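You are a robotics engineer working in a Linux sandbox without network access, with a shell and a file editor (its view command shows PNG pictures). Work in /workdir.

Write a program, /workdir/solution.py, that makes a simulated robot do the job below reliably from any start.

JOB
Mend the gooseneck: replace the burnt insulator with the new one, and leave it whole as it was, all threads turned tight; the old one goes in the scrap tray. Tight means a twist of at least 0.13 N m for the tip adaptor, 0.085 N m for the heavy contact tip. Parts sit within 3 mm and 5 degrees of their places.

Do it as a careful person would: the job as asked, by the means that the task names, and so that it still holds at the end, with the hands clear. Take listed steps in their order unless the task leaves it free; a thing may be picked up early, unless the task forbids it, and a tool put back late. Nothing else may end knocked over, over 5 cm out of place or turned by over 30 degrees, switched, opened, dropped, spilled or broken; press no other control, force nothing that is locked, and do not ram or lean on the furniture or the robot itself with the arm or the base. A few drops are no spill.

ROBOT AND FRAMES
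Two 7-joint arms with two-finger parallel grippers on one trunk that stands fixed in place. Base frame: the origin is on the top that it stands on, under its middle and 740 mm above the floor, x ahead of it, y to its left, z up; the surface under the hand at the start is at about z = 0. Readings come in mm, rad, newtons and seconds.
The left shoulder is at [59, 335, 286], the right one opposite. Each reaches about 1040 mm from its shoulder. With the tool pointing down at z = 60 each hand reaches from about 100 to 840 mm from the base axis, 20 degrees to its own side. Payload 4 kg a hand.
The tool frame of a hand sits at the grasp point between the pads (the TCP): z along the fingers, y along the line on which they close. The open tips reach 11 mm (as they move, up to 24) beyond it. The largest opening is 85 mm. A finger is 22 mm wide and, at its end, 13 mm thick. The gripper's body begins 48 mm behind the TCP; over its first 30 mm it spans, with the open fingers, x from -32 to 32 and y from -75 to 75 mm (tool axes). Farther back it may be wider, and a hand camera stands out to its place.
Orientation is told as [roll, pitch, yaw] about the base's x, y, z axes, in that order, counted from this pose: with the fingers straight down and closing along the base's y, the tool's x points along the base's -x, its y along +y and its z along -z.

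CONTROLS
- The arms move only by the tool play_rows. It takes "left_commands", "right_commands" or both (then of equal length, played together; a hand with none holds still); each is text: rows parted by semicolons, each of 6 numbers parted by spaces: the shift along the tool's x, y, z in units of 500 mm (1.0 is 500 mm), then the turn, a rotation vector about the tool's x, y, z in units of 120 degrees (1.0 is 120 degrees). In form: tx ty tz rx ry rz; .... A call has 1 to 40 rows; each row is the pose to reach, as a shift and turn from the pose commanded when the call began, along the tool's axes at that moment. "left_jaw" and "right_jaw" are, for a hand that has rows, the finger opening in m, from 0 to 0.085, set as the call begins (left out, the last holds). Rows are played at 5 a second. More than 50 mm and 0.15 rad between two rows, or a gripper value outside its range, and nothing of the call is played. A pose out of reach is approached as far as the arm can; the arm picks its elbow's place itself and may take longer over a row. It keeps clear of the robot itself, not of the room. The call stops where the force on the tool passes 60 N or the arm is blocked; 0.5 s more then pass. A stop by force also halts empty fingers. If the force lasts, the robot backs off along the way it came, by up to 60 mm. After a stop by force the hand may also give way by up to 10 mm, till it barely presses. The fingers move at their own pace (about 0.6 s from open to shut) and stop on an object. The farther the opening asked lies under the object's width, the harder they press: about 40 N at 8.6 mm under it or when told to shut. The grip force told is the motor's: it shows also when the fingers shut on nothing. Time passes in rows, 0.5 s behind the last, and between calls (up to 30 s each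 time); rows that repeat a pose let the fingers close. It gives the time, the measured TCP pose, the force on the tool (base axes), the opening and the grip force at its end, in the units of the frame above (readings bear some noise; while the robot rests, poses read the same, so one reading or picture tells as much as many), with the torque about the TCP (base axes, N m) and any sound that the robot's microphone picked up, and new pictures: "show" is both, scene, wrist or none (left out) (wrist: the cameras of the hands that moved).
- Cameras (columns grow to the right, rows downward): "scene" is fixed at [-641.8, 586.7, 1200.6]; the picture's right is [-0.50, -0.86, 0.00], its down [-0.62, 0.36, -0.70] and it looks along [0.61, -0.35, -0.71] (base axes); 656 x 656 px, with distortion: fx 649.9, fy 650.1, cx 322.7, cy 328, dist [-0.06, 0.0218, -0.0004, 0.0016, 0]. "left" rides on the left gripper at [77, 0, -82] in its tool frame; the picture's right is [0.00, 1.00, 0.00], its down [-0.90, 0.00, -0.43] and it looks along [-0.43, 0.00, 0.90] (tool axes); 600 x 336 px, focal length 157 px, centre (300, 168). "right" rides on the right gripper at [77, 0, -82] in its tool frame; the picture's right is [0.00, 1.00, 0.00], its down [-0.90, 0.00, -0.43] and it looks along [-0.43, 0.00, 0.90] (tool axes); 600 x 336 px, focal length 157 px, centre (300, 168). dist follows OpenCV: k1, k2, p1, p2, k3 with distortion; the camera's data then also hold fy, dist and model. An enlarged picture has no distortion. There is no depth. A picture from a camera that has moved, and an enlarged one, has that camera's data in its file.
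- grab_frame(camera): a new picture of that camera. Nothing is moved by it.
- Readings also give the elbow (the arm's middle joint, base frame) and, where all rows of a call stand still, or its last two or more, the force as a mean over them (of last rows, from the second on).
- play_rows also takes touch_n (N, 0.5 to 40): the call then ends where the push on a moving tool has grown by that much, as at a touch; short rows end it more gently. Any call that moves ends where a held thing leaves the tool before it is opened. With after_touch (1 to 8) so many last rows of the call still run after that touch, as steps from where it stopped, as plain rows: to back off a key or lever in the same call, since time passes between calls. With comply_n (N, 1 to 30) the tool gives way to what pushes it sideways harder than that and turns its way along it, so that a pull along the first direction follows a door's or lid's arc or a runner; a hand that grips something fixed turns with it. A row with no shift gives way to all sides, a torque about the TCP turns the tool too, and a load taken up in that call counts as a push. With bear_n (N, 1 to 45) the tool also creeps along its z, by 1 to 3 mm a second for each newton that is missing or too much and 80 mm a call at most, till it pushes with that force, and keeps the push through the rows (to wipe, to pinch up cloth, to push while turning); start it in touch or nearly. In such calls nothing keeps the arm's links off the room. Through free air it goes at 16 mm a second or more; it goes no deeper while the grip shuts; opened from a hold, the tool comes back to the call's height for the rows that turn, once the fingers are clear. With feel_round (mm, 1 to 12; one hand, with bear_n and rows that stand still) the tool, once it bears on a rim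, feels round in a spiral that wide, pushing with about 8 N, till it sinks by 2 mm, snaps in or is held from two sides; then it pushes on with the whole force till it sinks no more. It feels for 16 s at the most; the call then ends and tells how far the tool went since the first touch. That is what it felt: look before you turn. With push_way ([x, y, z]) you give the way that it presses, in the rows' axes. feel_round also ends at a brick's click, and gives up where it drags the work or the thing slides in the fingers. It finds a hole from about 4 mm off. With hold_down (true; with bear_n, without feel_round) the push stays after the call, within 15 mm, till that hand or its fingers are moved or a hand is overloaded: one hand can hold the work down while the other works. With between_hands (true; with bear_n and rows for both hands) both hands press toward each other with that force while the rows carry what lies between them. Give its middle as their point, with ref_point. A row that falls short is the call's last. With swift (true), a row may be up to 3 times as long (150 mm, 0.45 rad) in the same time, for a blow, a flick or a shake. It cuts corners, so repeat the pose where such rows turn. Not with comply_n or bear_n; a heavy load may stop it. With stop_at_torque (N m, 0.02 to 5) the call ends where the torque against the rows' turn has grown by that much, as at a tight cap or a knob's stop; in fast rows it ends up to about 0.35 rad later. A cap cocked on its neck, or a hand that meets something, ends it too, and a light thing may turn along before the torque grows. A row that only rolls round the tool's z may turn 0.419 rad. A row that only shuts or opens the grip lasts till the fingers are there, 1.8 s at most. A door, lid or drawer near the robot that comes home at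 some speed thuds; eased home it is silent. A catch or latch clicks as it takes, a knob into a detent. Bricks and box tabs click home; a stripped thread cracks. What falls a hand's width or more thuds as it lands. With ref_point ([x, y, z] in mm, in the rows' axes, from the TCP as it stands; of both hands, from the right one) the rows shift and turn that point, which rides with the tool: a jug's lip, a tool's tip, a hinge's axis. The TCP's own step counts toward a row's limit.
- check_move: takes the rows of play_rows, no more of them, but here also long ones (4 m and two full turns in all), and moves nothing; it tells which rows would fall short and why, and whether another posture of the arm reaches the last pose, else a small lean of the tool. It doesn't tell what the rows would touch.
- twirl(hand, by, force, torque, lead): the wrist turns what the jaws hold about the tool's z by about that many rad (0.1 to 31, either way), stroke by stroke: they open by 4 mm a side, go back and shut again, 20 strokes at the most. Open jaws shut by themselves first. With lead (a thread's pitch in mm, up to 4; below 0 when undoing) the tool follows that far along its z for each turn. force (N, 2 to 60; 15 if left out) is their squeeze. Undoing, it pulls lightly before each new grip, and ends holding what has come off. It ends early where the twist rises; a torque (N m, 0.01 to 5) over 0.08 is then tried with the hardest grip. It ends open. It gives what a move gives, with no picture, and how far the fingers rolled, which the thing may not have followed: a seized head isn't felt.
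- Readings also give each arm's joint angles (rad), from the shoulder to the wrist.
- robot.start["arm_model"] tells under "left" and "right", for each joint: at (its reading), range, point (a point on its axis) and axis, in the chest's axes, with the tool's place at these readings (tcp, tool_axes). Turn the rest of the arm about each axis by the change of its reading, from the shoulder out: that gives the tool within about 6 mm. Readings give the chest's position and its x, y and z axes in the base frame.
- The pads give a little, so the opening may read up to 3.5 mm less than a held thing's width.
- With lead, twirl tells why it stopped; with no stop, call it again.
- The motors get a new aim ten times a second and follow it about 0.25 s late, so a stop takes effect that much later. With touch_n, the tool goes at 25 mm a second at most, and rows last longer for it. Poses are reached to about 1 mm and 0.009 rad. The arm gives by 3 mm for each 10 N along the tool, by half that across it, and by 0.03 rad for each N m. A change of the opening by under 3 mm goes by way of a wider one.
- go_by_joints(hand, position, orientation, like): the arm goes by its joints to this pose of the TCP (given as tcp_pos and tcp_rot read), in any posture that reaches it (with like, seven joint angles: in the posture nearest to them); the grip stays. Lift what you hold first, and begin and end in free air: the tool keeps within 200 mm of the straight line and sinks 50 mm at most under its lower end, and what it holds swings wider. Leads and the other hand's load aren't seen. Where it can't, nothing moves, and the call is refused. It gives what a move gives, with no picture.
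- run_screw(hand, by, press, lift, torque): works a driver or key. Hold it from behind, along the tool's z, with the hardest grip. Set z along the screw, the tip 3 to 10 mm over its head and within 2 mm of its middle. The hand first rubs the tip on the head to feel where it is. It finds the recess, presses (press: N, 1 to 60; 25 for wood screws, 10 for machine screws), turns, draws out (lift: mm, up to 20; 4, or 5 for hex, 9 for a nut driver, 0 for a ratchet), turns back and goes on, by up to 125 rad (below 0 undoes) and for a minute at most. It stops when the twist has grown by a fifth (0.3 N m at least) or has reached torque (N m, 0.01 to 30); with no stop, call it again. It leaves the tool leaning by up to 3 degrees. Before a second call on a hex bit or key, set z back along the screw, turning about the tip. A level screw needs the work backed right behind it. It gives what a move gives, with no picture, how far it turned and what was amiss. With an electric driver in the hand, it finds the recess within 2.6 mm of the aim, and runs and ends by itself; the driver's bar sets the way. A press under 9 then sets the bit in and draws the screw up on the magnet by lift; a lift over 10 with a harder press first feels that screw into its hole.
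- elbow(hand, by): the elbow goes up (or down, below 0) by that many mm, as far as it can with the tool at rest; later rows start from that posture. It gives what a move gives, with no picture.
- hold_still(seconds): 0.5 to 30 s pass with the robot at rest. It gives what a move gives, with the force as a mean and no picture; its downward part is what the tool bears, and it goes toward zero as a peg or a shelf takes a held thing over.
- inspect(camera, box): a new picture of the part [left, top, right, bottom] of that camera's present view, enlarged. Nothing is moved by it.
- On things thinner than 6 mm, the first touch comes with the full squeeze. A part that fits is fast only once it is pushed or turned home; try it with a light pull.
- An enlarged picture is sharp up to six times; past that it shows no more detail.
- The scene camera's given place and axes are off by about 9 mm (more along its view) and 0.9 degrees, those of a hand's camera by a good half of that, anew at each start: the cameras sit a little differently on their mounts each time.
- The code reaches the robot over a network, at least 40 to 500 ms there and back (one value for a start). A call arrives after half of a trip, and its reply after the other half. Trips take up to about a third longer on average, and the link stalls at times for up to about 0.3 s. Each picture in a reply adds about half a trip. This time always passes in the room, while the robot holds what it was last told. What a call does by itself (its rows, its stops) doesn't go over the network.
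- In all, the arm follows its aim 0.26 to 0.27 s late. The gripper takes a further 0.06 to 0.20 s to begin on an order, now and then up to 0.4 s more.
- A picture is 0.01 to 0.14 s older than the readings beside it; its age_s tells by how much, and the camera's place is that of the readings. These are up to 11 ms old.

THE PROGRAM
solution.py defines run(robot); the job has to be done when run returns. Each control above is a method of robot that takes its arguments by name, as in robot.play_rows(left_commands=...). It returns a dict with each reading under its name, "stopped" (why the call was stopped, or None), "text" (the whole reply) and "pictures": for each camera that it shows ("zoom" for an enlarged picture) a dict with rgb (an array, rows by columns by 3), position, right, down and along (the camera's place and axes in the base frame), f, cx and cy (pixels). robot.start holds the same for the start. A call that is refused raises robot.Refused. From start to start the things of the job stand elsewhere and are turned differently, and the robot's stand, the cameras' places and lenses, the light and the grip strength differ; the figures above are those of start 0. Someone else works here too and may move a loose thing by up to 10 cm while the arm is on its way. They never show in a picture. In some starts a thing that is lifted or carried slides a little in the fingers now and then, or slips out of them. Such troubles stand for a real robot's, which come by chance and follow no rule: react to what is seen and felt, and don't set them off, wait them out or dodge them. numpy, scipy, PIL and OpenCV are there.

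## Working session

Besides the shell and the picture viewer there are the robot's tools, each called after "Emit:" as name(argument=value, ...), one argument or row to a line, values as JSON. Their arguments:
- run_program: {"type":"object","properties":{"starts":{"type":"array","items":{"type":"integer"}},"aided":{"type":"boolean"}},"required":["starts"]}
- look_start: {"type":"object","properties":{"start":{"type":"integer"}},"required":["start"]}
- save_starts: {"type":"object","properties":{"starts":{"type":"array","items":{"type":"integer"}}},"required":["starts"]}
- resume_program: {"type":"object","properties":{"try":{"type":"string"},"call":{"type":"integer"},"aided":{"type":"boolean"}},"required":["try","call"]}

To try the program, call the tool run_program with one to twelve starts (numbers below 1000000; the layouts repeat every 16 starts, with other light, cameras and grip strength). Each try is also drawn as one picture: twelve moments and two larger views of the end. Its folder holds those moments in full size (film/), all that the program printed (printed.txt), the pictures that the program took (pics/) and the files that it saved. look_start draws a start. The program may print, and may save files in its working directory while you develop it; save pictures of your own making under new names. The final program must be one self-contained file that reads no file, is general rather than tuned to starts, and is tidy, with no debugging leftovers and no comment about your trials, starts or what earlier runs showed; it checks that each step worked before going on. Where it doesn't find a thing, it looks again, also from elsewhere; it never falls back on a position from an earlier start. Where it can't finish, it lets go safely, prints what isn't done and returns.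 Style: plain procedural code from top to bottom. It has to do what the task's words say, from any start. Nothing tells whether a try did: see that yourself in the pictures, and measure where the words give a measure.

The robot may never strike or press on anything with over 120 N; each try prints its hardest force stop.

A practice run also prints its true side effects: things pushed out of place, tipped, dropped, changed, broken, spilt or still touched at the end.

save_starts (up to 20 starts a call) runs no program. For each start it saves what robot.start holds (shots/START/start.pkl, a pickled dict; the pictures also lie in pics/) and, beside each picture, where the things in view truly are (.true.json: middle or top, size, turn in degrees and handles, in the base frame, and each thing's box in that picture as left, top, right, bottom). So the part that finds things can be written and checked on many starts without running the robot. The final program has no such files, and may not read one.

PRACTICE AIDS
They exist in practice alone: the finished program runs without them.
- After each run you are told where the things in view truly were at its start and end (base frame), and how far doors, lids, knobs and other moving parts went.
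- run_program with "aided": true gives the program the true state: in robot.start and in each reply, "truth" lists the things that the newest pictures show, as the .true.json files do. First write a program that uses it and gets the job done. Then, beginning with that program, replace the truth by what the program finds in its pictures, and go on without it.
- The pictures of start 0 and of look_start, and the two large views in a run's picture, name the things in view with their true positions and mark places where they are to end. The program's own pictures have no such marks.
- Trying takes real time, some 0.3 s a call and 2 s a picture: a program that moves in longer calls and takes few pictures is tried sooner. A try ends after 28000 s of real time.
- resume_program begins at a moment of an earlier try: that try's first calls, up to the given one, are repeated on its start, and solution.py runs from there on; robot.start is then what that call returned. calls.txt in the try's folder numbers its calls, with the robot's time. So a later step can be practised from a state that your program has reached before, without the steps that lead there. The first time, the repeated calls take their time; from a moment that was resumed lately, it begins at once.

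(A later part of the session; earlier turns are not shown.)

```bash
cd /workdir; cp /tmp/final_068.py solution.py; cat runs/070_start232/printed.txt | head; cut -c1-420 runs/070_start232/log.txt | sed 's/np.float64//g' | head -70
```

```text
 387.4 #0  left cramped [-84.44 -55.65  28.9    2.65   0.45] [24, 9] ["left hand would fall short: row 1 (row 1: the arm would meet the robot's body; short by 94.0 mm and 0.925 rad; no clear posture reaches the last pose from here)", "left hand would fall short: row 1 (row 1: the arm would meet the robot's body; short by 172.0 mm and 0.977 rad; another posture of the arm reaches the last pose)", "left hand would fall
 387.4 #0  left cramped [-81.59 -58.95  28.52   2.83   0.6 ] [31, 2] ["left hand would fall short: row 1 (row 1: the arm would meet the robot's body; short by 89.0 mm and 0.855 rad; no clear posture reaches the last pose from here)", "left hand would fall short: row 1 (row 1: the arm would meet the robot's body; short by 120.0 mm and 0.646 rad; another posture of the arm reaches the last pose)", "left hand would fall
 387.4 #0  left cramped [-86.27 -54.68  28.52   2.65   0.6 ] [28, 18] ["left hand would fall short: row 1 (row 1: the arm would meet the robot's body; short by 96.0 mm and 0.995 rad; no clear posture reaches the last pose from here)", "left hand would fall short: row 1 (row 1: the arm would meet the robot's body; short by 170.0 mm and 1.012 rad; another posture of the arm reaches the last pose)", "left hand would fal
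 387.4 #0  left cramped [-84.38 -55.56  28.9   -0.5   -0.45] [24, 9] ["left hand would fall short: row 1 (row 1: the arm would meet the robot's body; short by 89.0 mm and 1.274 rad; no clear posture reaches the last pose from here)", "left hand would fall short: row 1 (row 1: the arm would meet the robot's body; short by 172.0 mm and 1.396 rad; another posture of the arm reaches the last pose)", "left hand would fall
 387.4 #0  left cramped [-81.57 -58.88  28.52  -0.32  -0.6 ] [31, 3] ["left hand would fall short: row 1 (row 1: the arm would meet the robot's body; short by 91.0 mm and 1.466 rad; no clear posture reaches the last pose from here)", "left hand would fall short: row 1 (row 1: the arm would meet the robot's body; short by 176.0 mm and 1.588 rad; another posture of the arm reaches the last pose)", "left hand would fall
 387.4 #0  left cramped [-86.21 -54.57  28.52  -0.5   -0.6 ] [28, 19] ["left hand would fall short: row 1 (row 1: the arm would meet the robot's body; short by 93.0 mm and 1.326 rad; no clear posture reaches the last pose from here)", "left hand would fall short: row 1 (row 1: the arm would meet the robot's body; short by 177.0 mm and 1.449 rad; another posture of the arm reaches the last pose)", "left hand would fal
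 387.4 #0  left slant [-108.34  -49.92   69.79   -0.32   -0.6 ] [23, 11] ["left hand would fall short: row 1 (row 1: the arm would meet the robot's body; short by 114.0 mm and 1.518 rad; no clear posture reaches the last pose from here)", "left hand would fall short: row 1 (row 1: the arm would meet the robot's body; short by 164.0 mm and 1.606 rad; another posture of the arm reaches the last pose)", "left hand would
 387.4 #0  left slant [-115.79  -55.37   69.79   -0.15   -0.6 ] [12, 2] ["left hand would fall short: row 1 (row 1: the arm would meet the robot's body; short by 118.0 mm and 1.693 rad; another posture of the arm reaches the last pose)", "left hand would fall short: row 1 (row 1: the arm would meet the robot's body; short by 169.0 mm and 1.78 rad; another posture of the arm reaches the last pose)", "left hand would f
 387.4 #0  left slant [-111.01  -41.08   69.79   -0.5    -0.6 ] [30, 30] ["left hand would fall short: row 1 (row 1: the arm would meet the robot's body; short by 116.0 mm and 1.396 rad; no clear posture reaches the last pose from here)", "left hand would fall short: row 1 (row 1: the arm would meet the robot's body; short by 167.0 mm and 1.466 rad; another posture of the arm reaches the last pose)", "left hand would
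 387.4 #0  left cr-3 [-85.32 -57.74  28.9    2.83   0.45] [32, -2] ["left hand would fall short: row 1 (row 1: the arm would meet the robot's body; short by 92.0 mm and 0.803 rad; no clear posture reaches the last pose from here)", "left hand would fall short: row 1 (row 1: the arm would meet the robot's body; short by 106.0 mm and 0.524 rad; another posture of the arm reaches the last pose)", "left hand would fall s
 387.4 #0  left cr-3 [-82.47 -56.7   28.68   2.65   0.3 ] [20, -2] ["left hand would fall short: row 1 (row 1: the arm would meet the robot's body; short by 88.0 mm and 0.89 rad; no clear posture reaches the last pose from here)", "left hand would fall short: row 1 (row 1: the arm would meet the robot's body; short by 171.0 mm and 0.96 rad; another posture of the arm reaches the last pose)", "left hand would fall sho
 387.4 #0  left cr-3 [-83.2  -58.43  28.68   2.83   0.3 ] [27, -9] ["left hand would fall short: row 1 (row 1: the arm would meet the robot's body; short by 89.0 mm and 0.768 rad; no clear posture reaches the last pose from here)", "left hand would fall short: row 1 (row 1: the arm would meet the robot's body; short by 161.0 mm and 0.785 rad; another posture of the arm reaches the last pose)", "left hand would fall s
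 387.4 #0  left cr-3 [-84.44 -55.65  28.9    2.65   0.45] [24, 9] ["left hand would fall short: row 1 (row 1: the arm would meet the robot's body; short by 94.0 mm and 0.925 rad; no clear posture reaches the last pose from here)", "left hand would fall short: row 1 (row 1: the arm would meet the robot's body; short by 172.0 mm and 0.977 rad; another posture of the arm reaches the last pose)", "left hand would fall sh
 387.4 #0  left cr-3 [-81.59 -58.95  28.52   2.83   0.6 ] [31, 2] ["left hand would fall short: row 1 (row 1: the arm would meet the robot's body; short by 89.0 mm and 0.855 rad; no clear posture reaches the last pose from here)", "left hand would fall short: row 1 (row 1: the arm would meet the robot's body; short by 120.0 mm and 0.646 rad; another posture of the arm reaches the last pose)", "left hand would fall sh
 387.4 #0  left cr-3 [-85.29 -57.64  28.9   -0.32  -0.45] [31, -2] ["left hand would fall short: row 1 (row 1: the arm would meet the robot's body; short by 92.0 mm and 1.414 rad; no clear posture reaches the last pose from here)", "left hand would fall short: row 1 (row 1: the arm would meet the robot's body; short by 174.0 mm and 1.536 rad; another posture of the arm reaches the last pose)", "left hand would fall s
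 387.4 #0  left cr-3 [-83.17 -58.34  28.68  -0.32  -0.3 ] [27, -8] ["left hand would fall short: row 1 (row 1: the arm would meet the robot's body; short by 86.0 mm and 1.326 rad; no clear posture reaches the last pose from here)", "left hand would fall short: row 1 (row 1: the arm would meet the robot's body; short by 169.0 mm and 1.484 rad; another posture of the arm reaches the last pose)", "left hand would fall s
 387.4 #0  left cr-3 [-81.95 -60.49  28.52   3.     0.6 ] [32, -8] ["left hand would fall short: row 1 (row 1: the arm would meet the robot's body; short by 86.0 mm and 0.716 rad; no clear posture reaches the last pose from here)", "left hand would fall short: row 1 (row 1: the arm would meet the robot's body; short by 106.0 mm and 0.506 rad; another posture of the arm reaches the last pose)", "left hand would fall s
 387.4 #0  left cr-3 [-86.27 -54.68  28.52   2.65   0.6 ] [28, 18] ["left hand would fall short: row 1 (row 1: the arm would meet the robot's body; short by 96.0 mm and 0.995 rad; no clear posture reaches the last pose from here)", "left hand would fall short: row 1 (row 1: the arm would meet the robot's body; short by 170.0 mm and 1.012 rad; another posture of the arm reaches the last pose)", "left hand would fall s
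 387.4 #0  left cr-3 [-82.42 -56.62  28.68  -0.5   -0.3 ] [20, -1] ["left hand would fall short: row 1 (row 1: the arm would meet the robot's body; short by 84.0 mm and 1.187 rad; no clear posture reaches the last pose from here)", "left hand would fall short: row 1 (row 1: the arm would meet the robot's body; short by 166.0 mm and 1.344 rad; no clear posture reaches the last pose from here; it does ", "left hand wou
 387.4 #0  left cr-3 [-84.38 -55.56  28.9   -0.5   -0.45] [24, 9] ["left hand would fall short: row 1 (row 1: the arm would meet the robot's body; short by 89.0 mm and 1.274 rad; no clear posture reaches the last pose from here)", "left hand would fall short: row 1 (row 1: the arm would meet the robot's body; short by 172.0 mm and 1.396 rad; another posture of the arm reaches the last pose)", "left hand would fall sh
 387.4 #0  left cr-3 [-81.57 -58.88  28.52  -0.32  -0.6 ] [31, 3] ["left hand would fall short: row 1 (row 1: the arm would meet the robot's body; short by 91.0 mm and 1.466 rad; no clear posture reaches the last pose from here)", "left hand would fall short: row 1 (row 1: the arm would meet the robot's body; short by 176.0 mm and 1.588 rad; another posture of the arm reaches the last pose)", "left hand would fall sh
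 387.4 #0  left cr-3 [-81.94 -60.42  28.52  -0.15  -0.6 ] [37, -7] ["left hand would fall short: row 1 (row 1: the arm would meet the robot's body; short by 94.0 mm and 1.623 rad; no clear posture reaches the last pose from here)", "left hand would fall short: row 1 (row 1: the arm would meet the robot's body; short by 178.0 mm and 1.745 rad; another posture of the arm reaches the last pose)", "left hand would fall s
 387.4 #0  left cr-3 [-85.83 -59.95  28.9    3.     0.45] [40, -8] ["left hand would fall short: row 1 (row 1: the arm would meet the robot's body; short by 89.0 mm and 0.698 rad; no clear posture reaches the last pose from here)", "left hand would fall short: row 1 (row 1: the arm would meet the robot's body; short by 100.0 mm and 0.436 rad; another posture of the arm reaches the last pose)", "left hand would fall s
 387.4 #0  left sl-3 [-108.34  -49.92   69.79   -0.32   -0.6 ] [23, 11] ["left hand would fall short: row 1 (row 1: the arm would meet the robot's body; short by 114.0 mm and 1.518 rad; no clear posture reaches the last pose from here)", "left hand would fall short: row 1 (row 1: the arm would meet the robot's body; short by 164.0 mm and 1.606 rad; another posture of the arm reaches the last pose)", "left hand would 
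 387.4 #0  left sl-3 [-109.86  -56.25   69.79   -0.15   -0.6 ] [18, -3] ["left hand would fall short: row 1 (row 1: the arm would meet the robot's body; short by 114.0 mm and 1.676 rad; another posture of the arm reaches the last pose)", "left hand would fall short: row 1 (row 1: the arm would meet the robot's body; short by 166.0 mm and 1.763 rad; another posture of the arm reaches the last pose)", "left hand would 
 387.4 #0  left sl-3 [-111.01  -41.08   69.79   -0.5    -0.6 ] [30, 30] ["left hand would fall short: row 1 (row 1: the arm would meet the robot's body; short by 116.0 mm and 1.396 rad; no clear posture reaches the last pose from here)", "left hand would fall short: row 1 (row 1: the arm would meet the robot's body; short by 167.0 mm and 1.466 rad; another posture of the arm reaches the last pose)", "left hand would 
 387.4 #0  left sl-3 [-116.25  -62.91   69.79    0.03   -0.6 ] [15, -11] ["left hand would fall short: row 1 (row 1: the arm would meet the robot's body; short by 119.0 mm and 1.833 rad; another posture of the arm reaches the last pose)", "left hand would fall short: row 1 (row 1: the arm would meet the robot's body; short by 170.0 mm and 1.92 rad; another posture of the arm reaches the last pose)", "left hand would 
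 387.4 #0  left sl-3 [-103.63  -68.02   69.79    0.2    -0.6 ] [24, -18] ["left hand would fall short: row 1 (row 1: the arm would meet the robot's body; short by 110.0 mm and 1.955 rad; another posture of the arm reaches the last pose)", "left hand would fall short: row 1 (row 1: the arm would meet the robot's body; short by 163.0 mm and 2.042 rad; another posture of the arm reaches the last pose)", "left hand would
 387.4 #0  left sl-3 [-111.2   -69.57   64.14    0.2    -0.75] [-22, -22] ["left hand would fall short: row 1 (row 1: the arm would meet the robot's body; short by 117.0 mm and 2.025 rad; another posture of the arm reaches the last pose)", "left hand would fall short: row 1 (row 1: the arm would meet the robot's body; short by 173.0 mm and 2.094 rad; another posture of the arm reaches the last pose)", "left hand woul
 387.4 #0  left sl-3 [-106.83  -34.78   69.79   -0.67   -0.6 ] [40, 38] ["left hand would fall short: row 1 (row 1: the arm would meet the robot's body; short by 112.0 mm and 1.222 rad; no clear posture reaches the last pose from here)", "left hand would fall short: row 1 (row 1: the arm would meet the robot's body; short by 163.0 mm and 1.326 rad; another posture of the arm reaches the last pose)", "left hand would 
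 387.4 #0  left sl-3 [-121.35  -45.56   64.14   -0.32   -0.75] [-27, -27] ["left hand would fall short: row 1 (row 1: the arm would meet the robot's body; short by 127.0 mm and 1.606 rad; another posture of the arm reaches the last pose)", "left hand would fall short: row 1 (row 1: the arm would meet the robot's body; short by 179.0 mm and 1.676 rad; another posture of the arm reaches the last pose)", "left hand woul
 387.4 #0  left sl-3 [-112.52  -40.26   64.14   -0.5    -0.75] [-6, -6] ["left hand would fall short: row 1 (row 1: the arm would meet the robot's body; short by 119.0 mm and 1.449 rad; no clear posture reaches the last pose from here)", "left hand would fall short: row 1 (row 1: the arm would meet the robot's body; short by 173.0 mm and 1.536 rad; another posture of the arm reaches the last pose)", "left hand would 
 387.4 #0  right cramped [-84.88 -56.58  28.9    2.73   0.45] [27, 4] ['right hand would fall short: row 1 (row 1: the arm would meet the other arm; short by 85.0 mm and 0.14 rad; no clear posture reaches the last pose from here)', "right hand would fall short: row 1 (row 1: the arm would meet the robot's body; short by 434.0 mm and 0.646 rad; another posture of the arm reaches the last pose)", "right hand would fall
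 387.4 #0  right cramped [-81.28 -58.14  28.52   2.73   0.6 ] [27, 9] ['right hand would fall short: row 1 (row 1: the arm would meet the other arm; short by 83.0 mm and 0.14 rad; no clear posture reaches the last pose from here)', "right hand would fall short: row 1 (row 1: the arm would meet the robot's body; short by 435.0 mm and 0.681 rad; another posture of the arm reaches the last pose)", "right hand would fall
 387.4 #0  right cramped [-87.62 -58.24  28.52   2.91   0.6 ] [27, 2] ['right hand would fall short: row 1 (row 1: joint 3, 7 at its end (1 is at the shoulder); short by 235.0 mm and 0.454 rad; no clear posture reaches the last pose from here', "right hand would fall short: row 1 (row 1: the arm would meet the robot's body; short by 436.0 mm and 0.768 rad; another posture of the arm reaches the last pose)", "right ha
 387.4 #0  right cramped [-84.93 -56.68  28.9    5.88  -0.45] [28, 3] ['right hand would fall short: row 1 (row 1: the arm would meet the other arm; short by 48.0 mm and 0.14 rad; no clear posture reaches the last pose from here)', 'right hand would fall short: row 1 (row 1: joint 1 at its end (1 is at the shoulder); short by 62.0 mm and 0.157 rad; another posture of the arm reaches the last pose)', "right hand would
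 387.4 #0  right cramped [-81.31 -58.21  28.52   5.88  -0.6 ] [27, 8] ["right hand would fall short: row 1 (row 1: the arm would meet the robot's body; short by 48.0 mm and 0.14 rad; no clear posture reaches the last pose from here)", 'right hand would fall short: row 1 (row 1: joint 1 at its end (1 is at the shoulder); short by 62.0 mm and 0.157 rad; another posture of the arm reaches the last pose)', 'right hand wo
 387.4 #0  right cramped [-87.65 -58.36  28.52   6.06  -0.6 ] [40, 2] ["right hand would fall short: row 1 (row 1: the arm would meet the robot's body; short by 44.0 mm and 0.122 rad; no clear posture reaches the last pose from here)", 'right hand would fall short: row 1 (row 1: joint 1 at its end (1 is at the shoulder); short by 30.0 mm and 0.07 rad; another posture of the arm reaches the last pose)', 'right hand wo
 387.4 #0  right slant [-109.31  -53.36   69.79    6.06   -0.6 ] [19, 3] ["right hand would fall short: row 1 (row 1: the arm would meet the robot's body; short by 13.0 mm and 0.052 rad; no clear posture reaches the last pose from here; it does ", 'ok', 'ok', "right hand would fall short: row 1 (row 1: the arm would meet the robot's body; short by 310.0 mm and 0.733 rad; another posture of the arm reaches the last po
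 387.4 #0  right slant [-107.29  -47.17   69.79    5.88   -0.6 ] [27, 17] ["right hand would fall short: row 1 (row 1: the arm would meet the robot's body; short by 55.0 mm and 0.157 rad; no clear posture reaches the last pose from here)", 'right hand would fall short: row 1 (row 1: joint 1 at its end (1 is at the shoulder); short by 58.0 mm and 0.157 rad; another posture of the arm reaches the last pose)', 'right ha
 387.4 #0  right cr-3 [-82.84 -57.47  28.68   2.73   0.3 ] [23, -5] ['right hand would fall short: row 1 (row 1: the arm would meet the other arm; short by 189.0 mm and 0.297 rad; no clear posture reaches the last pose from here)', "right hand would fall short: row 1 (row 1: the arm would meet the robot's body; short by 434.0 mm and 0.628 rad; another posture of the arm reaches the last pose)", "right hand would fall
 387.4 #0  right cr-3 [-84.88 -56.58  28.9    2.73   0.45] [27, 4] ['right hand would fall short: row 1 (row 1: the arm would meet the other arm; short by 85.0 mm and 0.14 rad; no clear posture reaches the last pose from here)', "right hand would fall short: row 1 (row 1: the arm would meet the robot's body; short by 434.0 mm and 0.646 rad; another posture of the arm reaches the last pose)", "right hand would fall sh
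 387.4 #0  right cr-3 [-85.6  -58.73  28.9    2.91   0.45] [35, -6] ['right hand would fall short: row 1 (row 1: the arm would meet the other arm; short by 129.0 mm and 0.244 rad; no clear posture reaches the last pose from here)', "right hand would fall short: row 1 (row 1: the arm would meet the robot's body; short by 435.0 mm and 0.75 rad; another posture of the arm reaches the last pose)", "right hand would fall 
 387.4 #0  right cr-3 [-81.78 -59.64  28.52   2.91   0.6 ] [33, -3] ['right hand would fall short: row 1 (row 1: joint 3, 7 at its end (1 is at the shoulder); short by 237.0 mm and 0.454 rad; no clear posture reaches the last pose from here', "right hand would fall short: row 1 (row 1: the arm would meet the robot's body; short by 434.0 mm and 0.768 rad; another posture of the arm reaches the last pose)", "right hand
 387.4 #0  right cr-3 [-82.87 -57.55  28.68   5.88  -0.3 ] [24, -6] ["right hand would fall short: row 1 (row 1: the arm would meet the robot's body; short by 55.0 mm and 0.157 rad; no clear posture reaches the last pose from here)", "right hand would fall short: row 1 (row 1: the arm would meet the robot's body; short by 335.0 mm and 0.855 rad; another posture of the arm reaches the last pose)", "right hand would fa
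 387.4 #0  right cr-3 [-81.28 -58.14  28.52   2.73   0.6 ] [27, 9] ['right hand would fall short: row 1 (row 1: the arm would meet the other arm; short by 83.0 mm and 0.14 rad; no clear posture reaches the last pose from here)', "right hand would fall short: row 1 (row 1: the arm would meet the robot's body; short by 435.0 mm and 0.681 rad; another posture of the arm reaches the last pose)", "right hand would fall sh
 387.4 #0  right cr-3 [-84.93 -56.68  28.9    5.88  -0.45] [28, 3] ['right hand would fall short: row 1 (row 1: the arm would meet the other arm; short by 48.0 mm and 0.14 rad; no clear posture reaches the last pose from here)', 'right hand would fall short: row 1 (row 1: joint 1 at its end (1 is at the shoulder); short by 62.0 mm and 0.157 rad; another posture of the arm reaches the last pose)', "right hand would fa
 387.4 #0  right cr-3 [-85.63 -58.83  28.9    6.06  -0.45] [36, -7] ["right hand would fall short: row 1 (row 1: the arm would meet the robot's body; short by 45.0 mm and 0.122 rad; no clear posture reaches the last pose from here)", 'right hand would fall short: row 1 (row 1: joint 1 at its end (1 is at the shoulder); short by 34.0 mm and 0.087 rad; another posture of the arm reaches the last pose)', "right hand wou
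 387.4 #0  right cr-3 [-88.01 -60.84  28.52   3.08   0.6 ] [28, -8] ['right hand would fall short: row 1 (row 1: joint 3, 7 at its end (1 is at the shoulder); short by 239.0 mm and 0.524 rad; no clear posture reaches the last pose from here', "right hand would fall short: row 1 (row 1: the arm would meet the robot's body; short by 434.0 mm and 0.855 rad; another posture of the arm reaches the last pose)", "right hand
 387.4 #0  right cr-3 [-81.8  -59.72  28.52   6.06  -0.6 ] [35, -3] ["right hand would fall short: row 1 (row 1: the arm would meet the robot's body; short by 45.0 mm and 0.122 rad; no clear posture reaches the last pose from here)", 'right hand would fall short: row 1 (row 1: joint 1 at its end (1 is at the shoulder); short by 29.0 mm and 0.087 rad; another posture of the arm reaches the last pose)', "right hand wou
 387.4 #0  right cr-3 [-81.31 -58.21  28.52   5.88  -0.6 ] [27, 8] ["right hand would fall short: row 1 (row 1: the arm would meet the robot's body; short by 48.0 mm and 0.14 rad; no clear posture reaches the last pose from here)", 'right hand would fall short: row 1 (row 1: joint 1 at its end (1 is at the shoulder); short by 62.0 mm and 0.157 rad; another posture of the arm reaches the last pose)', 'right hand would
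 387.4 #0  right cr-3 [-88.01 -60.97  28.52   6.23  -0.6 ] [42, -9] ["right hand would fall short: row 1 (row 1: the arm would meet the robot's body; short by 16.0 mm and 0.035 rad; no clear posture reaches the last pose from here)", "right hand would fall short: row 1 (row 1: the arm would meet the robot's body; short by 302.0 mm and 0.681 rad; another posture of the arm reaches the last pose)", "right hand would fa
 387.4 #0  right cr-3 [-77.6  -60.65  28.68   2.91   0.3 ] [25, -8] ['right hand would fall short: row 1 (row 1: the arm would meet the other arm; short by 154.0 mm and 0.279 rad; no clear posture reaches the last pose from here)', "right hand would fall short: row 1 (row 1: the arm would meet the robot's body; short by 433.0 mm and 0.733 rad; another posture of the arm reaches the last pose)", "right hand would fall
 387.4 #0  right cr-3 [-83.45 -59.33  28.68   6.06  -0.3 ] [31, -8] ["right hand would fall short: row 1 (row 1: the arm would meet the robot's body; short by 45.0 mm and 0.122 rad; no clear posture reaches the last pose from here)", "right hand would fall short: row 1 (row 1: the arm would meet the robot's body; short by 321.0 mm and 0.75 rad; another posture of the arm reaches the last pose)", "right hand would fal
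 387.4 #0  right sl-3 [-109.31  -53.36   69.79    6.06   -0.6 ] [19, 3] ["right hand would fall short: row 1 (row 1: the arm would meet the robot's body; short by 13.0 mm and 0.052 rad; no clear posture reaches the last pose from here; it does ", 'ok', 'ok', "right hand would fall short: row 1 (row 1: the arm would meet the robot's body; short by 310.0 mm and 0.733 rad; another posture of the arm reaches the last pos
 387.4 #0  right sl-3 [-107.29  -47.17   69.79    5.88   -0.6 ] [27, 17] ["right hand would fall short: row 1 (row 1: the arm would meet the robot's body; short by 55.0 mm and 0.157 rad; no clear posture reaches the last pose from here)", 'right hand would fall short: row 1 (row 1: joint 1 at its end (1 is at the shoulder); short by 58.0 mm and 0.157 rad; another posture of the arm reaches the last pose)', 'right han
 387.4 #0  right sl-3 [-110.22  -59.81   69.79    6.23   -0.6 ] [20, -9] ['ok', 'ok', 'ok', "right hand would fall short: row 1 (row 1: the arm would meet the robot's body; short by 335.0 mm and 0.716 rad; another posture of the arm reaches the last pose)"]
 387.4 #0  right sl-3 [-109.26  -38.14   69.79    5.71   -0.6 ] [39, 36] ["right hand would fall short: row 1 (row 1: the arm would meet the robot's body; short by 72.0 mm and 0.227 rad; no clear posture reaches the last pose from here)", 'right hand would fall short: row 1 (row 1: joint 1 at its end (1 is at the shoulder); short by 89.0 mm and 0.262 rad; another posture of the arm reaches the last pose)', 'right han
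 387.4 #0  right sl-3 [-115.94  -67.05   69.79    6.41   -0.6 ] [13, -17] ['ok', 'ok', 'ok', "right hand would fall short: row 1 (row 1: the arm would meet the robot's body; short by 336.0 mm and 0.646 rad; another posture of the arm reaches the last pose)"]
 387.4 #0  right sl-3 [-110.7   -37.2    64.14    5.71   -0.75] [5, 5] ["right hand would fall short: row 1 (row 1: the arm would meet the robot's body; short by 69.0 mm and 0.209 rad; no clear posture reaches the last pose from here)", 'right hand would fall short: row 1 (row 1: the arm would meet the other arm; short by 81.0 mm and 0.244 rad; another posture of the arm reaches the last pose)', 'right hand would fal
 387.4 #0  right sl-3 [-110.27  -73.19   64.14    6.58   -0.75] [-18, -18] ['ok', 'ok', 'ok', "right hand would fall short: row 1 (row 1: the arm would meet the robot's body; short by 360.0 mm and 0.663 rad; another posture of the arm reaches the last pose)"]
 387.4 #0  right sl-3 [-119.75  -41.4    64.14    2.73    0.75] [-32, -32] ['right hand would fall short: row 1 (row 1: the arm would meet the other arm; short by 145.0 mm and 0.262 rad; no clear posture reaches the last pose from here; it does wi', "right hand would fall short: row 1 (row 1: the arm would meet the robot's body; short by 421.0 mm and 0.681 rad; another posture of the arm reaches the last pose)", "rig
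 387.4 #0  right sl-3 [-117.65  -67.27   64.14    6.41   -0.75] [-28, -28] ['ok', 'ok', 'ok', "right hand would fall short: row 1 (row 1: the arm would meet the robot's body; short by 356.0 mm and 0.716 rad; another posture of the arm reaches the last pose)"]
 387.4 #0  right sl-3 [-119.92  -41.8    64.14    5.88   -0.75] [-21, -21] ["right hand would fall short: row 1 (row 1: the arm would meet the robot's body; short by 20.0 mm and 0.052 rad; no clear posture reaches the last pose from here; it does ", 'ok', 'ok', 'right hand would fall short: row 1 (row 1: the arm would meet the other arm; short by 23.0 mm and 0.052 rad; another posture of the arm reaches the last pose
 387.4 #0  right sl-3 [-122.68  -50.27   64.14    6.06   -0.75] [-32, -32] ['ok', 'ok', 'ok', 'ok']
```

```bash
cd /workdir; cmp solution.py runs/069_start235/solution.py && cmp solution.py runs/068_start184/solution.py && echo "solution.py = the build of the last 24 tries"; python3 -m py_compile solution.py && rm -rf __pycache__; grep -nE "open\(|pickle|truth|np\.load|np\.save|imwrite|TODO" solution.py || echo "no file access or debugging leftovers"
```

```text
solution.py = the build of the last 24 tries
no file access or debugging leftovers
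```

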